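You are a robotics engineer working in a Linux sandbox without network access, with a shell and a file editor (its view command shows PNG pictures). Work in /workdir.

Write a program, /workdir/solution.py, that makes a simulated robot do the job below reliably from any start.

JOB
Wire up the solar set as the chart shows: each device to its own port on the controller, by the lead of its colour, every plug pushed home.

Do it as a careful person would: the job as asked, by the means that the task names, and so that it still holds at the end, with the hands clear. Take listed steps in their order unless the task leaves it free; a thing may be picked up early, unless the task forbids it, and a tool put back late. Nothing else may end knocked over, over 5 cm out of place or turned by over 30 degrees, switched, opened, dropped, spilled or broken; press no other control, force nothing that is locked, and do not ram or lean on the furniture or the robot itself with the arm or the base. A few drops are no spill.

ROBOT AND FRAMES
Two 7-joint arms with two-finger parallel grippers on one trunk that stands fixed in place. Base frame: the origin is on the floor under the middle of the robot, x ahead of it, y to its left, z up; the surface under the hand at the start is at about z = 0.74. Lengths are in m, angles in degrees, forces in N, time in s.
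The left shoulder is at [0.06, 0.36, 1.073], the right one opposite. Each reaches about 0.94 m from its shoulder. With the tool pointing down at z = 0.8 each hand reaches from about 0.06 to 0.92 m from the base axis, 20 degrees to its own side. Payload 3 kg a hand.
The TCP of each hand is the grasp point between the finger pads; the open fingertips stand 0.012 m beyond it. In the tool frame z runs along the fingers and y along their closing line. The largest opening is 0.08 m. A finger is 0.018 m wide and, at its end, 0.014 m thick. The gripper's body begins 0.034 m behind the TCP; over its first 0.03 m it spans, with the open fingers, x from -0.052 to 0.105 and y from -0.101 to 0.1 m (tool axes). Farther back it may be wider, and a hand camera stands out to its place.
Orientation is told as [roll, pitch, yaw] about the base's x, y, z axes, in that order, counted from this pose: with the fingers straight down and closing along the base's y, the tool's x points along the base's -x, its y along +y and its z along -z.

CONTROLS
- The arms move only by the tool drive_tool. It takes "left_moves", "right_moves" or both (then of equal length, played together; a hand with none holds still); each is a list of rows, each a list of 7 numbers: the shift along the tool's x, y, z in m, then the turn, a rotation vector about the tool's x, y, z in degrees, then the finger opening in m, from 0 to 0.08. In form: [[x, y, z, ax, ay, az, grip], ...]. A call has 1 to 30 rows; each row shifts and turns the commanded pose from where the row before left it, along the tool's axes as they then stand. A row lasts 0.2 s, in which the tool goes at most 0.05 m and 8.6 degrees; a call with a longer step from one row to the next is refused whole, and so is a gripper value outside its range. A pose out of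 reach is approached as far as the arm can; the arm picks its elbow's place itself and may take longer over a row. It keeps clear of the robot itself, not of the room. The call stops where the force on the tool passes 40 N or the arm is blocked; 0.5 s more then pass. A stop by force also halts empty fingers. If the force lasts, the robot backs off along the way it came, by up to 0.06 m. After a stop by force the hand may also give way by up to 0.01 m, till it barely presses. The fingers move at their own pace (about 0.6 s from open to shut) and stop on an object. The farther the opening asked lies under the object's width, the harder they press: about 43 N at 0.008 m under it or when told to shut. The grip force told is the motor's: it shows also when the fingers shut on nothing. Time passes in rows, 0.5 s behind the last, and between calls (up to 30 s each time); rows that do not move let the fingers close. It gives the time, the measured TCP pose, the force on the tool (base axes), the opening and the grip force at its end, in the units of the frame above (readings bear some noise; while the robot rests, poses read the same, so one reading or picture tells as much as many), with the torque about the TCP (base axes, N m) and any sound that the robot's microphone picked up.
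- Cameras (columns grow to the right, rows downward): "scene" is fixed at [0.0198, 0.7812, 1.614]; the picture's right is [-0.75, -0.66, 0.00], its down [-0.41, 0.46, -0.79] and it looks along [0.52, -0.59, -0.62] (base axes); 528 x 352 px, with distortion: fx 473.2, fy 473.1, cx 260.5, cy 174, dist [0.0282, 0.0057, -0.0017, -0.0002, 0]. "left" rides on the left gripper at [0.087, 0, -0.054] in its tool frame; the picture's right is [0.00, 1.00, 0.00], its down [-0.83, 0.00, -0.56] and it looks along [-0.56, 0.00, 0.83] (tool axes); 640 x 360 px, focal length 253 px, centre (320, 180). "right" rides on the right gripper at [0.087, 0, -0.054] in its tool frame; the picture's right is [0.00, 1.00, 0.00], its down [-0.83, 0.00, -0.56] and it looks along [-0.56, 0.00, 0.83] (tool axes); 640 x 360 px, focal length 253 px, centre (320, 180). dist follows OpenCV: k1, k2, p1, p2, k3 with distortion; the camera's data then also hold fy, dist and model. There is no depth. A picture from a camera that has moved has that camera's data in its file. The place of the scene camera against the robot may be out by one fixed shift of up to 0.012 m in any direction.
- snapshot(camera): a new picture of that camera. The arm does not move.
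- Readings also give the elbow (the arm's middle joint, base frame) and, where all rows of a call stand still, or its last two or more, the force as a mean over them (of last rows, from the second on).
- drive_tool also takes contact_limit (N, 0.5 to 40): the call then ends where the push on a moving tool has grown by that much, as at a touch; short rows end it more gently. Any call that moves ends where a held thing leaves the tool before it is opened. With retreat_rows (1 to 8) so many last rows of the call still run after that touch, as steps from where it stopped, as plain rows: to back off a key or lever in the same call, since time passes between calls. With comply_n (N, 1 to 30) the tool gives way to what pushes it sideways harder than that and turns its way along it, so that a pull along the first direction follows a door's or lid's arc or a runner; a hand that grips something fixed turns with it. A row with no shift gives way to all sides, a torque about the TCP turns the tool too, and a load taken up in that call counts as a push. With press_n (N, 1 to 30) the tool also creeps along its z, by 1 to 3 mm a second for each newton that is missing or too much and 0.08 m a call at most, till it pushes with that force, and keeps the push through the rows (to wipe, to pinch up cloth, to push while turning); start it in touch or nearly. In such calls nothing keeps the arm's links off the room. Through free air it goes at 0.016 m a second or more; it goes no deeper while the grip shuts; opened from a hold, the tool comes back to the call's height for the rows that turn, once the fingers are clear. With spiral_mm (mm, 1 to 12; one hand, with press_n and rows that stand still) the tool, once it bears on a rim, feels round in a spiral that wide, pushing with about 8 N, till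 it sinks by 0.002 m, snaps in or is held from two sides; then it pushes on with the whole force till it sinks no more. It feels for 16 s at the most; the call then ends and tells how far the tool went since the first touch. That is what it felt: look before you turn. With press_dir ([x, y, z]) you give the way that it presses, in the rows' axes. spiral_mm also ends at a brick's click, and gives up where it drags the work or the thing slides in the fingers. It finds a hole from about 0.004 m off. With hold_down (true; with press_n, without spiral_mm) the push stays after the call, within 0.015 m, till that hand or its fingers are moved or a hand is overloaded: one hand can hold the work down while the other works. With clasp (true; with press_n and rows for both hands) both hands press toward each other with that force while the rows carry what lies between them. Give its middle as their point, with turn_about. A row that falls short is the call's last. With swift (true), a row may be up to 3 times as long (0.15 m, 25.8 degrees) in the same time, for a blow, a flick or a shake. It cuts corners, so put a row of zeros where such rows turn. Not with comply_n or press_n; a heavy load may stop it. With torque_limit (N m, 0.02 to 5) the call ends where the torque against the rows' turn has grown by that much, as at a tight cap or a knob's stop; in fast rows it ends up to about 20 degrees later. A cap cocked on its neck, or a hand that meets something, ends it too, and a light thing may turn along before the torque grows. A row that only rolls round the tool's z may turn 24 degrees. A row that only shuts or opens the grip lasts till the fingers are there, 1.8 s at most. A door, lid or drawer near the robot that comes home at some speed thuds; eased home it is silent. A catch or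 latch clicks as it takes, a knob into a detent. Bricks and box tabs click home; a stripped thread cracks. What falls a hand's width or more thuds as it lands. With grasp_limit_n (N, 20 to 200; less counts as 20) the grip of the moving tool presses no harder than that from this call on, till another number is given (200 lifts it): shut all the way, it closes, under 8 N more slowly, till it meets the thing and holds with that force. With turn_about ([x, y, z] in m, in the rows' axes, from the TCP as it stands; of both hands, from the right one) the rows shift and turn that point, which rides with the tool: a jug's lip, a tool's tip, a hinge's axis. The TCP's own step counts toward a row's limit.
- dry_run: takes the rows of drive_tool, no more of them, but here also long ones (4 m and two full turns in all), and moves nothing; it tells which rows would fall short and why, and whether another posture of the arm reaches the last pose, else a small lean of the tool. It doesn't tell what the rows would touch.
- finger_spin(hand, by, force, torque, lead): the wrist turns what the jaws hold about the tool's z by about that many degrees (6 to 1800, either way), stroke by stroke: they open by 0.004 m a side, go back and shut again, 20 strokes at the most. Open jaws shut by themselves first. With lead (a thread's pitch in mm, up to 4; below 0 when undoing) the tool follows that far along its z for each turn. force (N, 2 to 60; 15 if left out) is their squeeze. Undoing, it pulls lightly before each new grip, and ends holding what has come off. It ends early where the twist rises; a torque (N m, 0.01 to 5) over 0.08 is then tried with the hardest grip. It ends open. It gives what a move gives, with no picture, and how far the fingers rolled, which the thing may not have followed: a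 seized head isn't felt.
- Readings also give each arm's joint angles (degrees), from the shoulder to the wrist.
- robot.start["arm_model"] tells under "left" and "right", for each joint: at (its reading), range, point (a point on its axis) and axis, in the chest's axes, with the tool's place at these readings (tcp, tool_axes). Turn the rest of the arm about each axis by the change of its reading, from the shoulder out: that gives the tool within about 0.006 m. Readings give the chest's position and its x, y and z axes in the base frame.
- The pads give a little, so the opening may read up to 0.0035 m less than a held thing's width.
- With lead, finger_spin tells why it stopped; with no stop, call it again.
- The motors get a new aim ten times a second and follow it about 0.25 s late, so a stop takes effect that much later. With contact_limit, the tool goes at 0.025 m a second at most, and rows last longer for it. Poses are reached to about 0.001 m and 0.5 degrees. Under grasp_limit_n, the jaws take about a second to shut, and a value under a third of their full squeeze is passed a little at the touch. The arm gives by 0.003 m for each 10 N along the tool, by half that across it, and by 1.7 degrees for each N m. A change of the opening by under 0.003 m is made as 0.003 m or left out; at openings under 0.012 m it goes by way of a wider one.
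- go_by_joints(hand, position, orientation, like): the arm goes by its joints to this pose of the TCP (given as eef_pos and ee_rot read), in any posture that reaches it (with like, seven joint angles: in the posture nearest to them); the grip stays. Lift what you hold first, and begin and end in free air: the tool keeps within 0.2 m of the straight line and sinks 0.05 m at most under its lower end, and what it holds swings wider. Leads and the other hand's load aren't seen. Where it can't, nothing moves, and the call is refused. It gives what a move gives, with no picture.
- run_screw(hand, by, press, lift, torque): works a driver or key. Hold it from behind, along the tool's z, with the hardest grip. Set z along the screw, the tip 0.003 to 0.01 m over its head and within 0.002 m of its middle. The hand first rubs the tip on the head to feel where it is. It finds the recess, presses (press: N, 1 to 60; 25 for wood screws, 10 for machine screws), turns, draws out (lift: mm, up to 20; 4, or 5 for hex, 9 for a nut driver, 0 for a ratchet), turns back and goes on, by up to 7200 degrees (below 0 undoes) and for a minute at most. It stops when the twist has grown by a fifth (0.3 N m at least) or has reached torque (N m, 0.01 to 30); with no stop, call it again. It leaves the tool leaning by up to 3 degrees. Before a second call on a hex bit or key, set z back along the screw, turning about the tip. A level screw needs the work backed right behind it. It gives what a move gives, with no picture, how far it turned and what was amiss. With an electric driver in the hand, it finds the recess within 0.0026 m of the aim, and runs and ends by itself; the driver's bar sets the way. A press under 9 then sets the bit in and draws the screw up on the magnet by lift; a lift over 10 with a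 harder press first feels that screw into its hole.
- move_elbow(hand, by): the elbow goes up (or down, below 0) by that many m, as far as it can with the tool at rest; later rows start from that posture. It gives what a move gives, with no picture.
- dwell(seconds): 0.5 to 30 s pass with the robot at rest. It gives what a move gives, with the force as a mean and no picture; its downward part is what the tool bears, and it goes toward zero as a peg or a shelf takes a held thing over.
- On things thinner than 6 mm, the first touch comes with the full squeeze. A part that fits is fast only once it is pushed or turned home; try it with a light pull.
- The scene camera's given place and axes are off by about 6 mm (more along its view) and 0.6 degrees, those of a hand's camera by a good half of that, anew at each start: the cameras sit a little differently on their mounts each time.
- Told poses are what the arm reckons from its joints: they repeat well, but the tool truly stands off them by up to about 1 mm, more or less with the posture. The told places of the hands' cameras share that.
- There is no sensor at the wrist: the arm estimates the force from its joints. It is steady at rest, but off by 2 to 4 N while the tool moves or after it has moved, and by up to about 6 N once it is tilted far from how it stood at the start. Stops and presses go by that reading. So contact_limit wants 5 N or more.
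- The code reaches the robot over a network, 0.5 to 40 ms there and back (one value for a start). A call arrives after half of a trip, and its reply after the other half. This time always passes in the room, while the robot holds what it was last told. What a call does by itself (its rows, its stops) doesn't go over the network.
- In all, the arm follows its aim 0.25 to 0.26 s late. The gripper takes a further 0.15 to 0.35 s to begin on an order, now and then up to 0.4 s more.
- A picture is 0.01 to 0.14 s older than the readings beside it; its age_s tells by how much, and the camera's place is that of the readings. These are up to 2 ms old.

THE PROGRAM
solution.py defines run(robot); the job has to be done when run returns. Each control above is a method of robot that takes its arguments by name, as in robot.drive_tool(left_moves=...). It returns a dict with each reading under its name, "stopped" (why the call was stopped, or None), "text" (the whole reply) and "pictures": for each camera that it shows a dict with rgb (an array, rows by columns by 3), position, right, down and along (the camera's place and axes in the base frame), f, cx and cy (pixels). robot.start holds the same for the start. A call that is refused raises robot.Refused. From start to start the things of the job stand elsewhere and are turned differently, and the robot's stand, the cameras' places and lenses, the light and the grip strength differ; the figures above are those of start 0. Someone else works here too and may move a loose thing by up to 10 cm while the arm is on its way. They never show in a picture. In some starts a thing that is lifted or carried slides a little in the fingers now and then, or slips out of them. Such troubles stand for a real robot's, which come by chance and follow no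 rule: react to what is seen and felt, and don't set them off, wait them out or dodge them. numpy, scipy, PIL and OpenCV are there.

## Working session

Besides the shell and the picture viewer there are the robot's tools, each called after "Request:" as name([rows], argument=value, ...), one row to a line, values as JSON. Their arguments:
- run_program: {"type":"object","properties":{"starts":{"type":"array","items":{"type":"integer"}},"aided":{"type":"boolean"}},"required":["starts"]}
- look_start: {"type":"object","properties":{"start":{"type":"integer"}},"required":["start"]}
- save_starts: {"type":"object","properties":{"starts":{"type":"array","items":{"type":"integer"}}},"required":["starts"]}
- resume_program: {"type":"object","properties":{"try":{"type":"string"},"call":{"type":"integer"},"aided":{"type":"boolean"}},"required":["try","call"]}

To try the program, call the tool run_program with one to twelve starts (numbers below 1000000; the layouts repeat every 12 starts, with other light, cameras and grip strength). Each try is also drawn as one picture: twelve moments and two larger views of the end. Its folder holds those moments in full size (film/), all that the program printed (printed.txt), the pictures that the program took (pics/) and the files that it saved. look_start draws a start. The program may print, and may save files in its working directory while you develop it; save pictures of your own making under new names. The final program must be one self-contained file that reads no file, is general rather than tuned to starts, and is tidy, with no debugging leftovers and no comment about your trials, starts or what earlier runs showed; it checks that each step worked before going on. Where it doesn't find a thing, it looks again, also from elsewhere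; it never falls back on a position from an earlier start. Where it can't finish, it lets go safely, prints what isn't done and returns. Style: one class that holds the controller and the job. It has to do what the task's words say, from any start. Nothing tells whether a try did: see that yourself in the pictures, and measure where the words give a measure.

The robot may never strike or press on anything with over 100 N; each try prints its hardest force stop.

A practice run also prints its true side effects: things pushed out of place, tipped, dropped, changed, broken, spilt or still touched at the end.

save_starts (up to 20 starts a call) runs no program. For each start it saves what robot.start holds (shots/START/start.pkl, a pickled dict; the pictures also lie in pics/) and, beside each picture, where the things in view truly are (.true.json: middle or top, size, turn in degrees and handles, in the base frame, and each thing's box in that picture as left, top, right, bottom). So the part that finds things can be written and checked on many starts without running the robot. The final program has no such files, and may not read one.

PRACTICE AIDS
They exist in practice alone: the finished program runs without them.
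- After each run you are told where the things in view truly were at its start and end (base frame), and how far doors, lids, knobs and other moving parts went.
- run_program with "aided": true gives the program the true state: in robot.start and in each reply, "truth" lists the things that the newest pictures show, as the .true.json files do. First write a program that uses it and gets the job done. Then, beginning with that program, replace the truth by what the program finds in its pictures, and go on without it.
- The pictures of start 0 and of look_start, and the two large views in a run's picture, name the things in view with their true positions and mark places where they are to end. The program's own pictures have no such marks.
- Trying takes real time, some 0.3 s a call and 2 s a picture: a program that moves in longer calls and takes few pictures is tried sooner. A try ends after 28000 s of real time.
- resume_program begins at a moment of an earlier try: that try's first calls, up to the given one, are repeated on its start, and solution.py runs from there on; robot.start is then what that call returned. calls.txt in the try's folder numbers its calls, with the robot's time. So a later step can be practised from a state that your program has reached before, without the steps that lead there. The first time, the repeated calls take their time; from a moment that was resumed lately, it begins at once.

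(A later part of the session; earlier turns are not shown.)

```bash
cd /workdir && cat src/a_head.py && sed -n 1,420p src/b_job.py
```

```text
"""Wires up the solar set: five leads, each from its device to that device's port on the controller."""
import functools
import itertools
from collections import Counter
from types import SimpleNamespace as Record

import cv2
import numpy as np
from scipy import ndimage
from scipy.optimize import least_squares
from scipy.sparse.csgraph import shortest_path
from scipy.spatial.distance import cdist
from scipy.spatial.transform import Rotation

# The chart, row by row. The controller's ports bear the same names from left to right.
CHART = {'red': 'battery', 'yellow': 'panel', 'blue': 'pump', 'white': 'lamp', 'green': 'radio'}
COLOURS = tuple(CHART)
ORDER = ('white', 'green', 'blue', 'red', 'yellow')     # so that no lead comes to lie over a socket still to be used
HANDS = ('left', 'right')
SIDE = {'left': 1, 'right': -1}
UP = np.array([0.0, 0.0, 1.0])

# The set. Boxes are (x0, x1, y0, y1, z1) from a device's socket, with the lead colours found on them.
PORT_PITCH, PORT_HEIGHT = 0.044, 0.0365
CONTROLLER = (-0.048, 0.048, -0.111, 0.111, 0.0)
DEVICES = {
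    'panel': [((-0.028, 0.068, -0.038, 0.038, 0.0), 'white'), ((0.085, 0.2, -0.09, 0.09, 0.18), 'white blue')],
    'battery': [((-0.028, 0.118, -0.049, 0.049, 0.0), 'white'), ((0.08, 0.118, -0.04, 0.04, 0.02), 'white red')],
    'lamp': [((-0.028, 0.098, -0.043, 0.043, 0.0), 'white'), ((0.035, 0.09, -0.027, 0.027, 0.075), 'white')],
    'radio': [((-0.028, 0.098, -0.05, 0.05, 0.0), 'white yellow red'), ((0.06, 0.09, -0.045, -0.02, 0.015), 'white')],
    'pump': [((-0.028, 0.118, -0.041, 0.041, 0.0), 'white blue'), ((0.04, 0.13, -0.05, 0.05, 0.055), 'white blue yellow')]}
BENCH = (-0.2, 0.135, -0.48, 0.465)     # the free table top around the controller: x0, x1, y0, y1
BEHIND = (0.0, 0.125, 0.0, 0.0)         # how much farther it goes on among the devices
CLEARING = (0.07, -0.09, 0.1, -0.1)     # how far inside of that a plug is laid
SURROUNDINGS = [(0.28, 0.6, -0.6, 0.9, 0.4), (-0.9, 0.6, -0.8, -0.53, 0.315), (-0.2, 0.3, 0.465, 0.9, 0.028)]
WOOD = np.array([174.0, 140.0, 92.0])

# A plug, from the middle of its body; its first axis points to the pin.
HALF_WIDTH, HALF_LENGTH, PIN_TIP, TAIL = 0.007, 0.015, 0.024, 0.028
CABLE_RADIUS, CABLE_LENGTH = 0.002, 0.55
PLUG_BODY = np.array(list(itertools.product((-HALF_LENGTH, HALF_LENGTH), *[(-HALF_WIDTH, HALF_WIDTH)] * 2)))
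PLUG_TAIL = np.array([(x, y * half, z * half) for x, half in ((-TAIL, 0.0022), (-0.012, 0.0042))
                      for y in (-1, 1) for z in (-1, 1)])
LYING_SLACK = (0.01, 0.01, 1e-5, 1e-3, 1e-3, 0.4)
USUAL_HOLD = Record(centre=np.array([-0.003, 0.0, 0.013]), axis=np.array([1.0, 0.0, 1.0]) / np.sqrt(2))     # in the tool frame
DISTINCT = 0.35     # with more of its colour than this around its outline, a plug isn't told well from what it touches

# The hand in its tool frame, as boxes (x0, x1, y0, y1, z0, z1); a finger's y counts from its pad.
CAMERA = np.array([0.087, 0.0, -0.054])
GAZE = np.array([-0.563, 0.0, 0.826])
FINGER = np.array([(-0.009, 0.009, 0.0, 0.014, -0.006, 0.012), (-0.01, 0.01, 0.0, 0.02, -0.02, -0.006),
                   (-0.0105, 0.0105, 0.0, 0.027, -0.036, -0.02)])
PALM = np.array([(-0.019, 0.019, -0.092, 0.092, -0.05, -0.034), (-0.026, 0.026, -0.102, 0.102, -0.075, -0.045),
                 (-0.033, 0.033, -0.102, 0.102, -0.125, -0.07), (-0.054, -0.03, -0.016, 0.016, -0.085, -0.044),
                 (0.073, 0.093, -0.014, 0.014, -0.08, -0.046), (0.09, 0.101, -0.014, 0.014, -0.08, -0.056),
                 (0.1, 0.11, -0.014, 0.014, -0.08, -0.064), (0.02, 0.1, -0.014, 0.014, -0.1, -0.065),
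                 (-0.055, 0.055, -0.055, 0.055, -0.28, -0.125)])
HAND_ENDS = np.array([(0.0, 0.0, 0.0), (0.0, 0.085, -0.06), (0.0, -0.085, -0.06), (0.09, 0.0, -0.07)])

# An arm: balls around its elbow, forearm, wrist and flange, and the joint angles in which it works freely.
ARM_RADII = np.array([0.125, 0.105, 0.08, 0.06])
FREE_RANGE = np.array([(-164, 164), (-99, 99), (-164, 164), (32, 174), (-164, 164), (-33, 179), (-209, 119)])
POSTURES = np.array([(20 - swivel, 40, swivel, 105, bend, 45, roll)
                     for swivel in (-60, -30, 0, 30, 60) for bend in (-45, 45) for roll in (-160, -45, 70)], float)


# ---------------------------------------------------------------------------------------------- geometry

def unit(vector):
    return np.asarray(vector, float) / np.linalg.norm(vector, axis=-1, keepdims=True)


def bearing(vector):
    return float(np.degrees(np.arctan2(vector[1], vector[0])))


def heading(degrees):
    return np.array([np.cos(np.radians(degrees)), np.sin(np.radians(degrees)), 0.0])


def wrapped(degrees, middle=0.0):
    return (degrees - middle + 180.0) % 360.0 - 180.0 + middle


def attitude(yaw, tilt):
    """Tool axes as columns. A positive tilt leans the fingers toward the yaw's heading, camera low."""
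    cy, sy, ct, st = np.cos(np.radians(yaw)), np.sin(np.radians(yaw)), np.cos(np.radians(tilt)), np.sin(np.radians(tilt))
    return np.array([[-cy * ct, -sy, cy * st], [-sy * ct, cy, sy * st], [-st, 0.0, -ct]])


def plug_axes(axis, side=None):
    """A plug's axes as columns; unless told otherwise it rests on a face."""
    if side is None:
        side = np.cross(UP, axis) if abs(axis[2]) < 0.99 else (0.0, 1.0, 0.0)
    top = unit(np.cross(axis, side))
    return np.column_stack([axis, np.cross(top, axis), top])


def corners(box):
    return np.array(list(itertools.product(box[0:2], box[2:4], box[4:6])))


def box_distance(points, boxes):
    """Signed distance from each point to the nearest of the boxes."""
    out = np.maximum(boxes[:, 0::2] - points[..., None, :], points[..., None, :] - boxes[:, 1::2])
    return (np.linalg.norm(np.maximum(out, 0.0), axis=-1) + np.minimum(out.max(-1), 0.0)).min(-1)


def finger_boxes(inner, outer):
    """The room both fingers take while the opening goes from inner to outer."""
    one = FINGER + np.array([0, 0, inner / 2, outer / 2, 0, 0])
    return np.vstack([one, one[:, [0, 1, 3, 2, 4, 5]] * [1, 1, -1, -1, 1, 1]])


def edge_points(boxes, spacing):
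    """Points along the edges of boxes."""
    points = []
    for box in boxes:
        for k in range(3):
            spans = [box[0:2], box[2:4], box[4:6]]
            spans[k] = np.linspace(*spans[k], int(np.ptp(spans[k]) / spacing) + 2)
            points += itertools.product(*spans)
    return np.unique(np.array(points), axis=0)


@functools.lru_cache(maxsize=None)
def hand_outline(inner, outer):
    """Points along the edges of the palm, and of the room that the fingers take."""
    return edge_points(PALM, 0.012), edge_points(finger_boxes(inner, outer), 0.006)


def joint_margin(joints):
    """How many degrees rows of joint angles keep from their limits. A wrist that is rolled far over bends back less."""
    low = FREE_RANGE[:, 0] + np.outer(np.clip(np.abs(joints[:, 4]) / 3 - 20, 0, 13), np.arange(7) == 5)
    return np.minimum(joints - low, FREE_RANGE[:, 1] - joints).min(1)


def arm_chain(model, joints):
    """For rows of joint angles: the joints' pivots and axes, the TCP and the tool's axes."""
    turn, shift = np.tile(np.eye(3), (len(joints), 1, 1)), np.asarray(model['chest'])
    pivots, axes = [], []
    for point, axis, angle in zip(model['point'], model['axis'], np.radians(joints - model['at']).T):
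        pivots.append(turn @ point + shift)
        axes.append(turn @ axis)
        turn = turn @ Rotation.from_rotvec(np.outer(angle, axis)).as_matrix()
        shift = pivots[-1] - turn @ point
    return Record(pivots=np.stack(pivots, 1), axes=np.stack(axes, 1),
                  tcp=turn @ model['tcp'] + shift, tool=turn @ model['tool_axes'].T)


def steer(model, joints, goal, rounds):
    """Takes rows of joint angles toward a pose by the least joint travel, as the arm does by itself."""
    for _ in range(rounds):
        arm = arm_chain(model, joints)
        turn = Rotation.from_matrix(goal.axes @ arm.tool.transpose(0, 2, 1)).as_rotvec()
        error = np.hstack([goal.position - arm.tcp, 0.3 * turn])
        slopes = np.concatenate([np.cross(arm.axes, arm.tcp[:, None] - arm.pivots), 0.3 * arm.axes], 2)
        damped = slopes.transpose(0, 2, 1) @ slopes + 1e-4 * np.eye(6)
        step = np.degrees(slopes @ np.linalg.solve(damped, error[..., None]))[..., 0]
        joints = np.clip(joints + step / np.maximum(np.abs(step).max(1, keepdims=True) / 25, 1), *model['range'].T)
    return joints


def cheapest(options, surcharge, count, limit=1000):
    """The few cheapest options, once a surcharge that is slow to work out is added to their costs."""
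    best = []
    for option in sorted(options, key=lambda each: each.cost)[:limit]:
        if option.cost == np.inf or (len(best) == count and option.cost > best[-1].cost):
            break
        option.cost += surcharge(option)
        if option.cost < np.inf:
            best = sorted(best + [option], key=lambda each: each.cost)[:count]
    return best


# ---------------------------------------------------------------------------------------------- pictures

def project(view, points):
    local = (np.asarray(points) - view.position) @ view.axes.T
    return view.centre + view.f * local[..., :2] / np.maximum(local[..., 2:], 0.01)


def rays(view, pixels):
    flat = (np.asarray(pixels) - view.centre) / view.f
    return unit(np.concatenate([flat, np.ones_like(flat[..., :1])], -1) @ view.axes)


def sample(view, image, points, outside=0.0):
    """The values of one of the view's images where a grid of points appears."""
    pixels = project(view, points).astype(np.float32)
    return cv2.remap(image, pixels[..., 0], pixels[..., 1], cv2.INTER_LINEAR, borderValue=(outside,) * 4)


def level_grid(x0, x1, y0, y1, z, step):
    return np.stack(np.broadcast_arrays(np.arange(x0, x1, step)[:, None], np.arange(y0, y1, step), z), -1)


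def remount(view, mount):
    """Moves a view's camera from its told place by the error of its mount (shift and turn, camera axes)."""
    view.position = view.told_position + mount[:3] @ view.told_axes
    view.axes = Rotation.from_rotvec(mount[3:]).as_matrix() @ view.told_axes
    return view


def paint(view, image, points, value, rim=2):
    """Fills the outline of a convex solid in one of the view's images."""
    if ((points - view.position) @ view.axes[2]).max() > 0.02:
        hull = cv2.convexHull(np.round(project(view, points)).astype(np.int32))
        cv2.fillConvexPoly(image, hull, value)
        cv2.polylines(image, [hull], True, value, 2 * rim)


def outline_distance(view, points, pixels):
    """How many pixels each pixel lies outside the outline of a convex solid."""
    seen = project(view, points)
    hull = seen[cv2.convexHull(seen.astype(np.float32), returnPoints=False)[:, 0]]
    edges = np.roll(hull, -1, 0) - hull
    normals = unit(np.column_stack([edges[:, 1], -edges[:, 0]]))
    return (pixels @ normals.T - (hull * normals).sum(1)).max(1)


def colour_shares(rgb, on_wood):
    """For each lead colour, how much each pixel of a white-balanced picture is of it, from 0 to 1."""
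    r, g, b = cv2.split(rgb)
    least, most = cv2.min(cv2.min(r, g), b), cv2.max(cv2.max(r, g), b)

    def ramp(value, low, high):
        return np.clip((value - low) / (high - low), 0.0, 1.0).astype(np.float32)

    def away_from(share):       # wood blends with green into yellow and with blue into grey
        return 1 - ramp(cv2.dilate(share, np.ones((3, 3))), 0.0, 0.4)

    blueness = np.minimum(b - r, 2 * (b - g)) / (b + 30)
    green = ramp(np.minimum(g - r, 1.4 * (g - b)) / (g + 30), 0.04, 0.26)
    return {'red': ramp((r - g - 1.2 * np.abs(g - b)) / (r + 45), 0.1, 0.34), 'green': green,
            'blue': ramp(blueness + 0.12 * on_wood, 0.17, 0.38),
            'yellow': ramp((g - b - 1.4 * np.abs(r - g)) / (g + 20), 0.13, 0.32) * away_from(green),
            'white': ramp(least / (most + 1), 0.72, 0.86) * ramp(least, 105, 155) * away_from(ramp(blueness, 0.18, 0.4))}


def ring_score(grey):
    """How much a top view at 1 mm a pixel looks like a socket's ring and hole around each pixel."""
    grey = cv2.GaussianBlur(grey, (0, 0), 0.8)
    slope = (cv2.Sobel(grey, -1, 1, 0) + 1j * cv2.Sobel(grey, -1, 0, 1)) / 8
    slope /= np.sqrt(np.abs(slope) ** 2 + 2.25)
    offset = np.arange(-15, 16) + 1j * np.arange(-15, 16)[:, None]
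    score = 1.0
    for radius, fold in ((12.0, 2), (3.5, 1)):
        band = np.exp(-0.5 * ((np.abs(offset) - radius) / 0.8) ** 2)
        kernel, field = band / band.sum() * np.exp(1j * fold * np.angle(offset)), slope ** fold
        score = score * np.clip(cv2.filter2D(field.real.astype(np.float32), -1, kernel.real)
                                + cv2.filter2D(field.imag.astype(np.float32), -1, kernel.imag), 0, 1)
    return np.sqrt(score)


def ring_map(view, grid):
    grey = view.rgb.min(2)
    return ring_score(sample(view, grey, grid)) * sample(view, np.ones_like(grey), grid)


def find_rings(view, centre):
    """The pixels at which a view shows sockets, on low tops and on tall ones."""
    found = []
    for height in (-0.004, 0.029):
        grid = level_grid(centre[0] - 0.06, centre[0] + 0.22, centre[1] - 0.45, centre[1] + 0.45, centre[2] + height, 0.001)
        score = ring_map(view, grid)
        peaks = (score == cv2.dilate(score, np.ones((15, 15)))) & (score > 0.7)
        for i, j in np.argwhere(peaks[1:-1, 1:-1]) + 1:
            shift = [(a - c) / (2 * a - 4 * b + 2 * c - 1e-9) for a, b, c in (score[i - 1:i + 2, j], score[i, j - 1:j + 2])]
            found.append((score[i, j], project(view, grid[i, j] + 0.001 * np.array(shift + [0]))))
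    rings = []
    for _, pixel in sorted(found, key=lambda peak: -peak[0]):
        if all(np.linalg.norm(pixel - other) > 5 for other in rings):
            rings.append(pixel)
    return rings


def adjust_bundle(views, centre):
    """The sockets seen in several views, and with them the mount error of each hand's camera."""
    sights = [(k, pixel) for k, view in enumerate(views) for pixel in view.rings]
    owner, pixels = np.array([k for k, _ in sights]), np.array([pixel for _, pixel in sights])
    origins = np.array([views[k].position for k in owner])
    ways = np.array([rays(views[k], pixel) for k, pixel in sights])
    heights = centre[2] + np.arange(-0.022, 0.048, 0.002)
    hits = origins + ways * ((heights[:, None] - origins[:, 2]) / ways[:, 2])[..., None]
    near = np.exp(-0.5 * (np.linalg.norm(hits[:, :, None] - hits[:, None], axis=-1) / 0.007) ** 2)
    label, points = np.full(len(sights), -1), []
    while len(points) < 2 * len(CHART):
        free = label < 0
        support = (near * free).sum(2) * free
        level, seed = np.unravel_index(support.argmax(), support.shape)
        if support[level, seed] < 2.2:
            break
        members = free & (near[level, seed] > 0.03)
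        label[members] = len(points)
        points.append(hits[level, members].mean(0))

    def misfit(x):
        errors = [x[:12] / np.tile([0.004] * 3 + [0.006] * 3, 2)]
        for k, view in enumerate(views):
< truncated lines 301-668 >
...goal, self.table + height))

    def fixed_boxes(self):
        ground = np.r_[self.centre[:2], self.table]
        return np.array([box for box, _ in self.solids] + [self.box_at(ground, box) for box in SURROUNDINGS])

    def postures(self, hand, route):
        """The postures in which an arm can begin a route, the best first, with costs for the limits and things it comes near."""
        model, now, boxes = self.arms[hand], np.array(self.readings[hand + '_joint angles']), self.fixed_boxes()
        tall = boxes[boxes[:, 5] > self.table + self.CARRY]

        def closeness(arm, floor):
            elbow, wrist, flange = arm.pivots[:, 3], arm.pivots[:, 4], arm.pivots[:, 6]
            links = box_distance(np.stack([elbow, (elbow + wrist) / 2, wrist, flange], 1), boxes) - ARM_RADII
            ends = arm.tcp[:, None] + HAND_ENDS @ arm.tool.transpose(0, 2, 1)
            gap = np.hstack([links, box_distance(ends, tall) - 0.03, ends[..., 2] - floor]).min(1)
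            return (np.maximum(0.03 - gap, 0) / 0.012) ** 2 + 1000 * np.maximum(-gap, 0) + 20 * np.maximum(1.15 - elbow[:, 2], 0)

        first = joints = steer(model, np.vstack([now, POSTURES]), route[0], 16)
        swing = np.max([closeness(arm_chain(model, now + share * (first - now)), self.table + self.CARRY)
                        for share in np.linspace(0.15, 0.85, 6)], 0)
        worst = 0.0
        for goal in route[:1] + course(hand, route, 0.09, 25):
            joints = steer(model, joints, goal, 3)
            arm, margin = arm_chain(model, joints), joint_margin(joints)
            miss = np.linalg.norm(arm.tcp - goal.position, axis=1) + 0.1 * np.linalg.norm(arm.tool - goal.axes, axis=(1, 2))
            worst = np.maximum(worst, closeness(arm, 0.0) + (np.maximum(20 - margin, 0) / 8) ** 2 + 1000 * miss)
        costs = worst + swing + np.abs(first - now).max(1) / 150
        return [Record(joints=first[k], cost=costs[k]) for k in np.argsort(costs)]

    def swing_to(self, hand, route):
        """Takes a raised, empty hand by its joints to the beginning of a route. True if it arrived."""
        goal, postures = route[0], self.postures(hand, route)
        orientation = Rotation.from_matrix(goal.axes @ attitude(0, 0).T).as_euler('xyz', degrees=True)
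        for posture in (each for each in postures if each.cost < postures[0].cost + 4):
            if self.is_at(hand, goal, 0.005) and np.abs(posture.joints - self.readings[hand + '_joint angles']).max() < 10:
                return True
            try:
                self.command(self.robot.go_by_joints, hand=hand, position=goal.position.tolist(),
                             orientation=orientation.tolist(), like=posture.joints.tolist())
            except self.robot.Refused:
                continue
            if self.readings['stopped']:
                self.rise(hand, self.CLEAR)
            return self.is_at(hand, goal, 0.02)
        return False

    def park(self, *hands):
        goals = {hand: pose([0.38, 0.48 * SIDE[hand], 1.14], 0, 0) for hand in hands}
        for hand in sorted(hands, key=lambda each: -SIDE[each] * self.where(each).position[1]):
            if not self.is_at(hand, goals[hand], 0.02):
                self.rise(hand)
                if not self.swing_to(hand, [goals[hand]]):
                    self.move({hand: [goals[hand]]})

    def rise(self, hand, height=TRAVEL):
        """Takes an empty hand slowly up. Held back low down, it steps back; higher up, it tips to let a cable slide off."""
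        yaw = self.where(hand).yaw
        for aside, turn, tilt in ((0.0, 0, 78), (0.04, 0, 0), (-0.08, 40, 78), (0.0, -40, 78), (0.04, 0, 0)):
            if self.where(hand).position[2] > self.table + height - 0.02:
                return
            self.feel(hand, [self.above(hand, self.where(hand), height)], 11)
            if not self.readings['stopped']:
                return
            slack = shifted(self.where(hand), -0.015 * UP)
            if slack.position[2] < self.table + self.CARRY - 0.02:
                self.feel(hand, [shifted(slack, attitude(yaw, 0) @ [0.05, aside, 0.0])])
            else:
                self.feel(hand, [slack, pose(slack.position, yaw + turn, tilt)], step=0.008)

    # ------------------------------------------------------------------------------------------ looking

    def as_view(self, hand, picture):
        view = Record(hand=hand, rgb=picture['rgb'].astype(np.float32), f=picture['f'],
                      centre=np.array([picture['cx'], picture['cy']]), told_position=np.array(picture['position']),
                      told_axes=np.array([picture[k] for k in ('right', 'down', 'along')]),
                      tool=self.where(hand), opening=self.readings[hand + '_opening'])
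        return remount(view, self.mounts[hand])

    def photograph(self, *hands):
        self.rest()
        return [self.as_view(hand, self.robot.snapshot(camera=hand)['pictures'][hand]) for hand in hands]

    def interpret(self, view):
        """Adds to a view what hides the table in it, what could be taken for a lead, and the leads' colours."""
        size = view.rgb.shape[:2]
        view.cover = np.zeros(size, np.float32)
        lookalike = {colour: np.ones(size, np.uint8) for colour in COLOURS}
        pixels = np.stack(np.meshgrid(np.arange(size[1]), np.arange(size[0])), -1)
        ways = rays(view, pixels)
        ground = view.position + ways * ((self.table - view.position[2]) / np.minimum(ways[..., 2:], -1e-3))
        bare = ((ground[..., :2] > self.bench[0::2]) & (ground[..., :2] < (self.bench + BEHIND)[1::2])).all(-1)
        for mask in lookalike.values():
            mask[bare] = 0
        for box, colours in sorted(self.solids, key=lambda solid: solid[0][5]):
            paint(view, view.cover, corners(box), box[5])
            for colour, mask in lookalike.items():
                paint(view, mask, corners(box), int(colour in colours))
        for key, axes in self.seated.items():
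            middle = self.sockets[key] + UP * HALF_LENGTH
            paint(view, view.cover, middle + PLUG_BODY @ axes.T, middle[2] + HALF_LENGTH, 1)
        for finger in np.split(finger_boxes(view.opening, view.opening), 2):
            points = np.vstack([corners(box) for box in finger] + [corners(finger[-1]) - [0, 0, 0.015]])
            paint(view, view.cover, view.tool.position + points @ view.tool.axes.T, 9.0)
        view.lookalike = {colour: mask > 0 for colour, mask in lookalike.items()}
        wood = view.rgb[bare & (view.cover == 0)]
        wood = np.median(wood, 0) if len(wood) > 5000 else WOOD
        gain = self.gains.setdefault(view.hand, WOOD / wood * wood[1] / WOOD[1])
        view.shares = colour_shares(view.rgb * (gain * WOOD[1] / wood[1]).astype(np.float32), bare & (view.cover == 0))
        leads = {colour: cv2.dilate(share * ~view.lookalike[colour], np.ones((3, 3))) > 0.6
                 for colour, share in view.shares.items()}
        view.foreign = {colour: (sum(leads.values()) > leads[colour]) & (view.shares[colour] < 0.5) for colour in COLOURS}
        return view

    def lookout(self, hand, eye, yaw, tilt):
        """The pose that puts the hand's camera at eye: counted from the controller, y toward the hand's side."""
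        yaw *= SIDE[hand]
        position = self.centre + np.multiply(eye, [1, SIDE[hand], 1]) - attitude(yaw, tilt) @ CAMERA
        return within_reach(hand, pose(position, yaw, tilt))

    def overview(self):
        """Four pictures of the table: each hand takes one of its own side and one of the middle."""
        inner, outer = sorted(HANDS, key=lambda hand: SIDE[hand] * (self.where(hand).position[1] - self.centre[1]))
        routes = {hand: [self.lookout(hand, (-0.18, 0.06, 0.28), 0, -8), self.lookout(hand, (-0.04, 0.29, 0.29), 0, -24)]
                  for hand in HANDS}
        routes[outer].reverse()
        for hand in (inner, outer):
            self.rise(hand)
            if not self.swing_to(hand, routes[hand]):
                self.park(hand)
                self.swing_to(hand, routes[hand])
        self.opening = dict.fromkeys(HANDS, self.WIDE)
        views = []
        for stop in range(2):
            self.move({hand: [routes[hand][stop]] for hand in HANDS})
            views += self.photograph(*HANDS)
        return views

    def find_controller(self):
        """Finds the row of five ports, from further places if the first pictures don't show it."""
        views = [self.as_view(hand, self.robot.start['pictures'][hand]) for hand in HANDS]
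        grid = level_grid(0.4, 0.9, -0.5, 0.5, self.table + PORT_HEIGHT, 0.001)
        for x, y in ((0.42, 0.15), (0.36, 0.25), (0.5, 0.12), (None, None)):
            rings = [cv2.dilate(ring_map(view, grid), np.ones((5, 5))) for view in views]
            best = max((sum(np.roll(each, round(k * PORT_PITCH * 1000), 1) for k in range(-2, 3)) for each in rings), key=np.max)
            if best.max() > 4.1:
                self.centre = grid[np.unravel_index(best.argmax(), best.shape)]
                return True
            if x is not None:
                self.move({hand: [pose([x, SIDE[hand] * y - 0.05, 1.05], 0, -10)] for hand in HANDS})
                views = self.photograph(*HANDS)
        return False

    def tour(self, height, spread=0.0):
        """Twelve pictures of the controller and the devices from all sides, with the hands at least so high."""
        views = []
        for hand, other in (HANDS, HANDS[::-1]):
            stops = [self.lookout(hand, np.array([x, y + spread, 0.0]) - distance * attitude(yaw, tilt) @ GAZE, yaw, tilt)
                     for x, y, yaw, tilt, distance in self.TOUR]
            stops = [self.above(hand, goal, height) for goal in stops]
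            self.park(other)
            for goal in stops if self.swing_to(hand, [self.above(hand, stops[0], self.TRAVEL)] + stops) else ():
                self.move({hand: [goal]})
                views += self.photograph(hand)
            self.move({hand: [self.above(hand, self.where(hand), self.TRAVEL)]})
        return views

    def measure_set(self):
        """Measures the ten sockets and the cameras' mounts together, and tells the devices apart."""
        self.park(*HANDS)
        views = self.overview()
        for spread in (0.0, 0.04, -0.04):
            views += self.tour(0.0, spread)
            for view in views:
                view.rings = getattr(view, 'rings', None) or find_rings(view, self.centre)
            self.mounts, points = adjust_bundle(views, self.centre)
            if len(points) == 2 * len(CHART) and self.name_sockets(points, views):
                return True
        return False

    def name_sockets(self, points, views):
        """Sorts the sockets into ports and devices; a device is known by its colour and height."""
        points = points[np.argsort(np.linalg.norm((points - self.centre) * [1, 0.5, 0], axis=1))]
        ports, others = sorted(points[:5], key=lambda point: -point[1]), points[5:]
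        if np.abs(np.linalg.norm(np.diff(ports, axis=0), axis=1) - PORT_PITCH).max() > 0.003:
            return False
        around = np.array([[0.019 * heading(angle) for angle in range(-30, 121, 10)]])
        tops = np.array([np.median([np.median(sample(view, view.rgb, point + around)[0], 0) for view in views
                                    if any(np.linalg.norm(project(view, point) - ring) < 3 for ring in view.rings)], 0)
                         for point in others])
        left, devices = list(range(len(others))), {}
        for name, mark in (('radio', tops[:, 0] - tops[:, 2]), ('pump', tops[:, 2] - tops[:, 0]), ('battery', others[:, 2]),
                           ('lamp', tops.min(1)), ('panel', -tops.max(1))):
            left.sort(key=lambda k: mark[k])
            devices[name] = others[left.pop()]
        self.centre = np.mean(ports, 0)
        self.table = self.centre[2] - PORT_HEIGHT
        self.bench = BENCH + self.centre[[0, 0, 1, 1]]
        for port, (colour, name) in zip(ports, CHART.items()):
            self.sockets[colour, 'port'], self.sockets[colour, 'device'] = port, devices[name]
        parts = [(self.centre, CONTROLLER, 'white')] + [(devices[name], *part) for name in DEVICES for part in DEVICES[name]]
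        self.solids = [(self.box_at(origin, box), colours.split()) for origin, box, colours in parts]
        return True

    def box_at(self, origin, box):
        return np.r_[box[:4] + origin[[0, 0, 1, 1]], self.table, origin[2] + box[4]]

    def survey(self):
        """A quick look at the open table. It also notes any socket that has lost its plug."""
        views = self.overview()
        for key in list(self.seated):
            x, y, z = self.sockets[key]
            grid = level_grid(x - 0.02, x + 0.02, y - 0.02, y + 0.02, z, 0.001)
            if max(ring_map(view, grid)[17:24, 17:24].max() for view in views) > 0.95:
                del self.seated[key]
        self.views = [self.interpret(view) for view in views]
        self.find_leads(self.bench, np.array([0.0, 0.012, 0.024, PORT_HEIGHT]))

    def inspect(self, spread):
        """Adds a tour to the survey. That shows cables in the air, and plugs on and among the devices."""
        self.views += [self.interpret(view) for view in self.tour(self.TRAVEL, spread)]
        self.find_leads(self.bench + BEHIND, np.arange(0.0, 0.09, 0.009))

    def find_leads(self, area, heights):
        for colour in COLOURS:
            loose = len(self.open_sockets(colour))
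            self.plugs[colour] = find_plugs(self.views, colour, area, self.table + HALF_WIDTH + heights)[:loose] if loose else []
        self.cables = find_cables(self.views, area + [0, 0.03, 0, 0], self.table)

    def open_sockets(self, colour):
        return [(colour, end) for end in ('port', 'device') if (colour, end) not in self.seated]

    # ------------------------------------------------------------------------------------------ planning

    def agenda(self):
        """The leads still to do: one that is begun comes first, one that lies under another waits for that."""
        todo = [colour for colour in ORDER if self.open_sockets(colour)]
        covered = {colour: covered_lengths(self.views, self.plugs[colour], self.table) for colour in todo}
        return sorted(todo, key=lambda colour: (self.setbacks[colour] // 4, len(self.open_sockets(colour)),
                                                any(covered[colour][other] > covered[other][colour] + 1.5 for other in todo)))

    def obstacles(self, plug=None, cable_stays=True):
        """What a hand has to keep clear of: fixed boxes, other plugs and cables, all but the plug it goes for."""
        others = [(other.centre, other.axes) for plugs in self.plugs.values() for other in plugs if other is not plug]
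        others += [(self.sockets[key] + UP * HALF_LENGTH, axes) for key, axes in self.seated.items()]
        shape = np.vstack([PLUG_BODY, PLUG_BODY[:4] * [0, 1, 1], [[PIN_TIP, 0, 0], [-TAIL, 0, 0], [-0.021, 0, 0]]])
```

```bash
cd /workdir && sed -n 300,493p src/a_head.py
```

```text
        for k, view in enumerate(views):
            remount(view, x[:12].reshape(2, 6)[HANDS.index(view.hand)])
            used = (owner == k) & (label >= 0)
            errors.append(2 * (project(view, x[12:].reshape(-1, 3)[label[used]]) - pixels[used]).ravel())
        return np.concatenate(errors)

    x = least_squares(misfit, np.r_[np.zeros(12), np.ravel(points)], loss='soft_l1', x_scale=0.003).x
    return dict(zip(HANDS, x[:12].reshape(2, 6))), x[12:].reshape(-1, 3)


def known(view, colour, height, past_leads=True):
    """Where a view would show something of this colour at this height, and nothing else of it. Other leads may count as cover."""
    return (view.cover < height) & ~view.lookalike[colour] & ~(view.foreign[colour] & past_leads)


def fit_plug(views, colour, centre, axes, slack):
    """Moves a plug until its outline fits the views. slack: how far it may shift along and turn about its axes."""
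    slack = np.asarray(slack, float)
    plug = Record(colour=colour, centre=centre, axes=axes, fill=0.0, spill=1.0, tail=0.0, views=0)

    def placed(x):
        turned = axes @ Rotation.from_rotvec(x[3:6] * slack[3:]).as_matrix()
        return centre + axes @ (x[:3] * slack[:3]), turned

    def distances(view, pixels, middle, turned):
        return [outline_distance(view, middle + part @ turned.T, pixels) for part in (PLUG_BODY, PLUG_TAIL)]

    def misfit(x):
        errors, pose = [x], placed(x)
        for view, pixels, shares, _ in patches:
            outside = np.minimum(*distances(view, pixels, *pose)) - 0.6 * x[6]
            errors.append(0.5 - 0.5 * np.tanh(outside / 1.3) - shares)
        return np.concatenate(errors)

    x = np.zeros(7)
    for _ in range(2):
        patches, (middle, turned) = [], placed(x)
        for view in views:
            scale = view.f / max((middle - view.position) @ view.axes[2], 0.05)
            reach = np.arange(-int(0.045 * scale), int(0.045 * scale) + 1)
            pixels = np.stack(np.meshgrid(reach, reach), -1).reshape(-1, 2) + np.round(project(view, middle)).astype(int)
            body, tail = distances(view, pixels, middle, turned)
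            use = ((pixels >= 0) & (pixels < view.rgb.shape[1::-1])).all(1)
            use[use] = known(view, colour, middle[2])[pixels[use, 1], pixels[use, 0]]
            if (body < 0).any() and use[body < 0].mean() > 0.6:
                use &= (body < 0.007 * scale) | (tail < 0)
                patches.append((view, pixels[use], view.shares[colour][pixels[use, 1], pixels[use, 0]], scale))
        if not patches:
            return plug
        x = least_squares(misfit, x, max_nfev=15, ftol=1e-3).x
    plug.centre, plug.axes = placed(x)
    marks = []
    for view, pixels, shares, scale in patches:
        body, tail = distances(view, pixels, plug.centre, plug.axes)
        zones = (body < -0.001 * scale, (body > 0.002 * scale) & (tail > 0.002 * scale), (tail < 0) & (body > 0.002 * scale))
        marks.append([(shares[zone].sum() + 0.5) / (zone.sum() + 1) for zone in zones])
    plug.fill, plug.spill, plug.tail = np.mean(marks, 0)
    plug.views = len(patches)
    return plug


def hooked_finger(view):
    """The side (1 or -1 along the tool's y) of a finger with a coloured cable in front of its pad, or 0."""
    face = np.array([(0.009, view.opening / 2 + y, z) for y in np.linspace(0.001, 0.004, 4)
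                     for z in np.linspace(-0.012, 0.006, 10)])
    faces = view.tool.position + np.array([face, face * [1, -1, 1]]) @ view.tool.axes.T
    hidden = np.max([(sample(view, view.shares[colour], faces) > 0.5).mean(1) for colour in COLOURS if colour != 'white'], 0)
    return (1, -1)[hidden.argmax()] if hidden.max() > 0.12 else 0


def agreed_share(views, colour, grid, past_leads=False):
    """The share of a colour that nearly all views show on a level grid, and how many of them see each point."""
    height = grid[0, 0, 2]
    seen = np.array([sample(view, known(view, colour, height, past_leads).astype(np.float32), grid) > 0.5 for view in views])
    shares = np.sort(np.where(seen, [sample(view, view.shares[colour], grid) for view in views], 1.0), 0)
    count = seen.sum(0)
    return np.take_along_axis(shares, count[None] // 5, 0)[0] * (count > 0), count


def find_plugs(views, colour, area, heights):
    """The loose plugs of a colour over an area, the clearest first."""
    step, seeds = 0.002, []
    disc = cv2.getStructuringElement(cv2.MORPH_ELLIPSE, (7, 7)).astype(np.float32)
    for level, height in enumerate(heights):
        grid = level_grid(*area, height, step)
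        share, count = agreed_share(views, colour, grid, past_leads=True)
        core = cv2.filter2D(share * (count > (level > 0)), -1, disc / disc.sum())
        blobs, number = ndimage.label(core > 0.62)
        for k in range(1, number + 1):
            blob = blobs == k
            peak = np.unravel_index((cv2.GaussianBlur(core * blob, (0, 0), 3.0) * blob).argmax(), blob.shape)
            seeds.append((core[blob].sum() * 0.8 ** level, grid[peak]))
    plugs, tried = [], []
    for _, seed in sorted(seeds, key=lambda entry: -entry[0]):
        if len(tried) >= 6 or any(np.linalg.norm((seed - other) * [1, 1, 0.4]) < 0.014 for other in tried):
            continue
        tried.append(seed)
        ways = np.array([heading(angle) for angle in range(0, 360, 10)])
        spokes = agreed_share(views, colour, seed + ways[:, None] * np.arange(0.008, 0.03, 0.002)[:, None])[0].mean(1)
        axis = ways[(spokes + np.roll(spokes, 18) + 0.5 * np.roll(spokes, 1) + 0.5 * np.roll(spokes, -1)).argmax()]
        fits = [fit_plug(views, colour, seed, plug_axes(sign * axis), (0.01, 0.01, 0.003, 0.02, 0.1, 0.5)) for sign in (1, -1)]
        plug = max(fits, key=lambda fit: fit.fill - fit.spill + 0.5 * fit.tail)
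        apart = all(np.linalg.norm((plug.centre - other.centre) * [1, 1, 0.4]) > 0.012 for other in plugs)
        if apart and (plug.fill > 0.7 and plug.spill < 0.65 if plug.views > 1 else plug.fill > 0.8 and plug.spill < DISTINCT):
            if plug.centre[2] < heights[0] + 0.0045 and abs(plug.axes[2, 0]) < 0.17:
                level = plug_axes(heading(bearing(plug.axes[:, 0])))
                plug = fit_plug(views, colour, np.r_[plug.centre[:2], heights[0]], level, LYING_SLACK)
            plugs.append(plug)
    return sorted(plugs, key=lambda fit: fit.spill - fit.fill - 0.5 * fit.tail)


def find_cables(views, area, table):
    """For each colour, the points on which nearly all views agree: on the table, and in the air above it."""
    ballots = []        # for each pixel and colour: shown, shown and not explained by a cable on the table, not shown
    for view in views:
        shown = np.dstack([cv2.dilate(view.shares[colour], np.ones((3, 3))) > 0.45 for colour in COLOURS])
        plain = shown & ~np.dstack([view.lookalike[colour] for colour in COLOURS])
        ballots.append(np.stack([plain, plain, ~shown], 2).astype(np.uint8))
    clouds = {colour: [] for colour in COLOURS}
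    for level, height in enumerate(np.arange(table + 0.003, table + 0.19, 0.004)):
        points = level_grid(*area, height, 0.002 if level == 0 else 0.003).reshape(-1, 3)
        votes, places = np.zeros((len(points), 3, len(COLOURS)), np.uint8), []
        for view, ballot in zip(views, ballots):
            pixels = np.round(project(view, points)).astype(int)
            inside = np.clip(pixels, 0, np.array(view.rgb.shape[1::-1]) - 1)
            places.append((inside[:, 1], inside[:, 0]))
            votes += ballot[places[-1]] * ((inside == pixels).all(1) & (view.cover[places[-1]] < height))[:, None, None]
        ayes, fresh, noes = votes.transpose(1, 2, 0)
        for k, present in enumerate((ayes >= 2 + (len(views) > 8)) & (fresh > 0) & (noes <= ayes // 4)):
            clouds[COLOURS[k]].append(points[present])
            for (rows, columns), ballot in zip(places, ballots) if level == 0 else ():
                explained = np.zeros(ballot.shape[:2], np.uint8)
                explained[rows[present], columns[present]] = 1
                ballot[cv2.dilate(explained, np.ones((5, 5))) > 0, 1, k] = 0
    return {colour: thinned(np.vstack(points)) for colour, points in clouds.items()}


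def thinned(points, cell=0.005):
    """One point for each occupied cell."""
    _, group, count = np.unique(np.floor(points / cell), axis=0, return_inverse=True, return_counts=True)
    return np.column_stack([np.bincount(group.ravel(), points[:, k], len(count)) for k in range(3)]) / count[:, None]


def trace_cable(views, plug, table, step=0.006):
    """Follows a plug's cable over the table: its points from the plug's tail on."""
    point = np.r_[(plug.centre - TAIL * plug.axes[:, 0])[:2], table + 0.004]
    paths = [(0.0, bearing(-plug.axes[:, 0]), [point])]
    turns = np.arange(-24, 25, 6)
    for _ in range(45):
        ahead = np.array([[path[-1] + step * heading(angle + turn) for turn in turns] for _, angle, path in paths])
        share = agreed_share(views, plug.colour, ahead)[0]
        gains = np.array([score for score, _, _ in paths])[:, None] + share - 0.3 - (turns / 45) ** 2
        paths = [(gains[i, j], paths[i][1] + turns[j], paths[i][2] + [ahead[i, j]])
                 for i, j in zip(*np.unravel_index(np.argsort(-gains, axis=None)[:40], gains.shape))]
    points = np.array(paths[0][2])
    share = agreed_share(views, plug.colour, points[None])[0][0]
    return points[:np.cumsum(share - 0.2).argmax() + 1]


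def covered_lengths(views, plugs, table):
    """For each colour, over how many millimetres it hides the cables of these plugs."""
    lengths = dict.fromkeys(COLOURS, 0.0)
    for plug in plugs:
        run = trace_cable(views, plug, table)
        fine = np.linspace(run, np.vstack([run[1:], run[-1:]]), 6, endpoint=False) + 0.001 * UP
        own = agreed_share(views, plug.colour, fine)[0]
        for colour in COLOURS:
            lengths[colour] += np.clip(agreed_share(views, colour, fine)[0] - own, 0, 1).sum()
    return lengths


def lengths_along(points, start):
    """How far each point of a cable is from start, along the cable; infinite where it doesn't join up."""
    points = np.vstack([start, points])
    gaps = cdist(points, points)
    costs, before = shortest_path(gaps * (1 + (gaps / 0.02) ** 4), directed=False, indices=0, return_predecessors=True)
    lengths = np.zeros(len(points))
    for k in np.argsort(costs)[1:]:
        lengths[k] = lengths[before[k]] + (gaps[k, before[k]] if gaps[k, before[k]] < 0.06 else np.inf)
    return lengths[1:]


def cable_sections(points, lengths):
    """Clear, fairly level stretches among a cable's points, each with the way in which the lengths fall."""
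    sections, joined = [], np.isfinite(lengths)
    for k in np.flatnonzero(joined)[np.argsort(lengths[joined])]:
        near = joined & (np.linalg.norm(points - points[k], axis=1) < 0.016)
        if near.sum() > 4 and all(np.linalg.norm(points[k] - other.point) > 0.01 for other in sections):
            middle = points[near].mean(0)
            _, spread, ways = np.linalg.svd(points[near] - middle)
            way = ways[0] * np.sign((points[near] - middle) @ ways[0] @ -lengths[near] or 1.0)
            if spread[0] > 2 * spread[1] and abs(way[2]) < 0.6:
                sections.append(Record(index=k, point=middle, way=heading(bearing(way))))
    return sections
```

```bash
cd /workdir && sed -n 1,178p src/b_job.py
```

```text
# ---------------------------------------------------------------------------------------------- poses

def pose(position, yaw, tilt):
    return Record(position=np.array(position, float), yaw=float(yaw), tilt=float(tilt), axes=attitude(yaw, tilt))


def shifted(start, shift):
    return pose(start.position + shift, start.yaw, start.tilt)


def raised(start, height):
    return shifted(start, UP * max(height - start.position[2], 0.0))


def overreach(hand, position, axes):
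    """By how much a pose lies beyond the arm's easy reach, and the level way back toward the shoulder."""
    back = np.array([0.06, 0.36 * SIDE[hand], 1.073]) - position + 0.207 * axes[:, 2]
    along = back @ axes[:, 2]
    return np.hypot(along, np.linalg.norm(back - along * axes[:, 2]) - 0.088) - 0.67, unit(back * [1, 1, 0])


def within_reach(hand, goal):
    for _ in range(4):
        excess, back = overreach(hand, goal.position, goal.axes)
        goal = shifted(goal, back * max(excess, 0.0))
    return goal


def strain(hand, goal):
    """A cost for poses near the end of the arm's reach."""
    excess = overreach(hand, goal.position, goal.axes)[0]
    return np.inf if excess > 0.03 else max(excess + 0.02, 0.0) * 30


def course(hand, route, step, turn):
    """Evenly spaced poses along a route, after its first one."""
    poses = []
    for start, goal in zip(route, route[1:]):
        shift, swing = goal.position - start.position, np.array([wrapped(goal.yaw - start.yaw), goal.tilt - start.tilt])
        count = int(max(np.linalg.norm(shift) / step, np.linalg.norm(swing) / turn)) + 1
        inner = [pose(start.position + shift * k / count, *([start.yaw, start.tilt] + swing * k / count))
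                 for k in range(1, count)]
        poses += [within_reach(hand, each) if np.linalg.norm(swing) > 15 else each for each in inner] + [goal]
    return poses


def rows_through(start, poses, opening):
    """Rows for drive_tool that lead from start through the poses."""
    rows = []
    for before, after in zip([start] + poses, poses):
        shift, swing = after.position - before.position, Rotation.from_matrix(before.axes.T @ after.axes).as_rotvec()
        count = int(max(np.linalg.norm(shift) / 0.049, np.degrees(np.linalg.norm(swing)) / 8.5)) + 1
        for k in range(count):
            axes = before.axes @ Rotation.from_rotvec(swing * k / count).as_matrix()
            rows.append((axes.T @ shift / count).tolist() + (np.degrees(swing) / count).tolist() + [opening])
    return rows


def finger_drop(tilt):
    """How far below the TCP the fingers' lowest corner is."""
    return 0.012 * np.cos(np.radians(tilt)) + 0.009 * abs(np.sin(np.radians(tilt)))


def as_held(plug, grasp):
    """A plug's middle and axis in the tool frame, once the fingers have shut on it and lined it up."""
    flat = np.array([1.0, 0.0, 1.0])
    return Record(centre=(plug.centre - grasp.position) @ grasp.axes * flat, axis=unit(plug.axes[:, 0] @ grasp.axes * flat))


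def upright_over(socket, held, yaw, height=0.0):
    """The pose in which a held plug points straight down, its tip at a height over the socket."""
    tilt = np.degrees(np.arctan2(held.axis[0], held.axis[2]))
    return pose(socket + UP * height - attitude(yaw, tilt) @ (held.centre + PIN_TIP * held.axis), yaw, tilt)


class SolarWiring:
    """Drives the two arms and does the job.

    A plug is taken by its sides with the hand leaning back over its cable. The hand then leans the other way, which
    points the pin down, and pushes it in. A plug that can't be taken like that is first laid somewhere better.
    """

    WIDE, AJAR = 0.08, 0.03         # finger openings: to look, and around a plug
    TRAVEL, CARRY = 0.235, 0.16     # heights of the TCP over the table: empty, and with a plug
    CLEAR = 0.38                    # the height by which a plugged-in lead that is caught on the hand has come taut
    SPAN = 0.38                     # how far apart a lead's plugs may be laid
    SNAG = 14                       # the pull, in N, at which a move among the cables ends
    PUSH, LEAN = 28, 8              # N: to push a plug home, and to stay in touch with it

    # The stops of a tour: the point looked at (x, y from the controller), the hand's yaw and tilt, the camera's distance.
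    TOUR = ((0.1, 0.18, 35, 10, 0.23), (0.05, 0.04, -25, 0, 0.2), (0.08, 0.08, -100, -10, 0.22),
            (0.08, 0.04, -180, -34, 0.23), (0.14, 0.26, -180, -34, 0.21), (0.13, 0.25, -60, -5, 0.21))

    # Ways to take a plug: the hand's stances (tilt, turn, cost), and how far behind the plug's middle (back, cost).
    TO_CONNECT = (((-45, 0, 0.0), (-40, 0, 0.5), (-50, 0, 0.5)), ((0.007, 0.0), (0.01, 0.5), (0.004, 0.7)))
    TO_MOVE = (((-20, 0, 0.0), (0, 0, 0.2), (-45, 0, 0.3), (15, 0, 0.6), (-20, 180, 0.8), (0, 180, 0.8), (-45, 180, 1.0)),
               ((0.004, 0.0), (0.0, 0.3), (0.009, 0.3), (-0.006, 0.8), (-0.011, 1.6)))

    def __init__(self, robot):
        self.robot = robot
        self.readings = robot.start
        self.arms = {hand: {name: np.array(value) for name, value in robot.start['arm_model'][hand].items()}
                     | {'chest': robot.start['chest position']} for hand in HANDS}
        self.opening = {hand: min(float(robot.start[hand + '_opening']), self.WIDE) for hand in HANDS}
        self.mounts = {hand: np.zeros(6) for hand in HANDS}
        self.gains = {}
        self.table = 0.74
        self.centre = None                                  # of the controller's top
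        self.bench = None
        self.sockets = {}                                   # (colour, 'port' or 'device') -> place
        self.solids = []
        self.seated = {}                                    # the same keys -> axes of the plug that sits there
        self.latched = 0                                    # plugs heard to click in, less those heard to pop out
        self.views, self.plugs, self.cables = [], {}, {}    # the last survey
        self.setbacks = dict.fromkeys(COLOURS, 0)
        self.habits = {colour: Counter() for colour in COLOURS}     # costs for the kinds of step that haven't led on
        self.failures = []                                  # poses in which a step didn't work

    # ------------------------------------------------------------------------------------------ moving

    def command(self, control, **arguments):
        """Runs one of the robot's controls, keeps its readings and listens. True if a plug clicked in."""
        self.readings = control(**arguments)
        heard = self.readings['text'].partition('heard')[2].partition('\n')[0]
        self.latched += heard.count('snap') - heard.count('pop')
        return 'snap' in heard

    def where(self, hand):
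        axes = Rotation.from_euler('xyz', self.readings[hand + '_ee_rot'], degrees=True).as_matrix() @ attitude(0, 0)
        here = pose(self.readings[hand + '_eef_pos'], bearing(axes[:, 1]) - 90, np.degrees(np.arctan2(-axes[2, 0], -axes[2, 2])))
        here.axes = axes
        return here

    def is_at(self, hand, goal, margin):
        here = self.where(hand)
        turn = Rotation.from_matrix(here.axes.T @ goal.axes).magnitude()
        return np.linalg.norm(here.position - goal.position) < margin and turn < 10 * margin

    def move(self, routes, step=0.045, **options):
        """Leads one hand or both through their lists of poses. True if they arrived."""
        rows = {}
        for hand, goals in routes.items():
            here = self.where(hand)
            rows[hand] = rows_through(here, course(hand, [here] + goals, step, min(400 * step, 8)), self.opening[hand])
        count = max(len(each) for each in rows.values()) + 1
        for hand in rows:
            rows[hand] += [[0.0] * 6 + [self.opening[hand]]] * (count - len(rows[hand]))
        for first in range(0, count, 30):
            self.command(self.robot.drive_tool, **{hand + '_moves': rows[hand][first:first + 30] for hand in rows}, **options)
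            if self.readings['stopped']:
                return False
        return all(self.is_at(hand, goals[-1], 0.008) for hand, goals in routes.items())

    def feel(self, hand, goals, limit=SNAG, step=0.02):
        """Moves slowly, and no further once something resists."""
        return self.move({hand: goals}, step, contact_limit=limit)

    def rest(self):
        self.command(self.robot.dwell, seconds=0.5)

    def press(self, hand, force, rock=0.0, **options):
        """Presses straight down with the shut hand, which may rock by some degrees. True if a plug clicked in."""
        rows = [[0.0, 0.0, 0.0, 0.0, rock / 4, 0.0, 0.0]] * 4 + [[0.0] * 7] * 4
        down = -UP @ self.where(hand).axes
        return self.command(self.robot.drive_tool, **{hand + '_moves': rows}, press_n=force, press_dir=down.tolist(), **options)

    def set_fingers(self, hand, opening):
        self.opening[hand] = opening
        self.command(self.robot.drive_tool, **{hand + '_moves': [[0.0] * 6 + [opening]] * 4})
        return self.readings[hand + '_opening']

    def above(self, hand, goal, height):
        return within_reach(hand, raised(goal, self.table + height))

    def fixed_boxes(self):
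        ground = np.r_[self.centre[:2], self.table]
```

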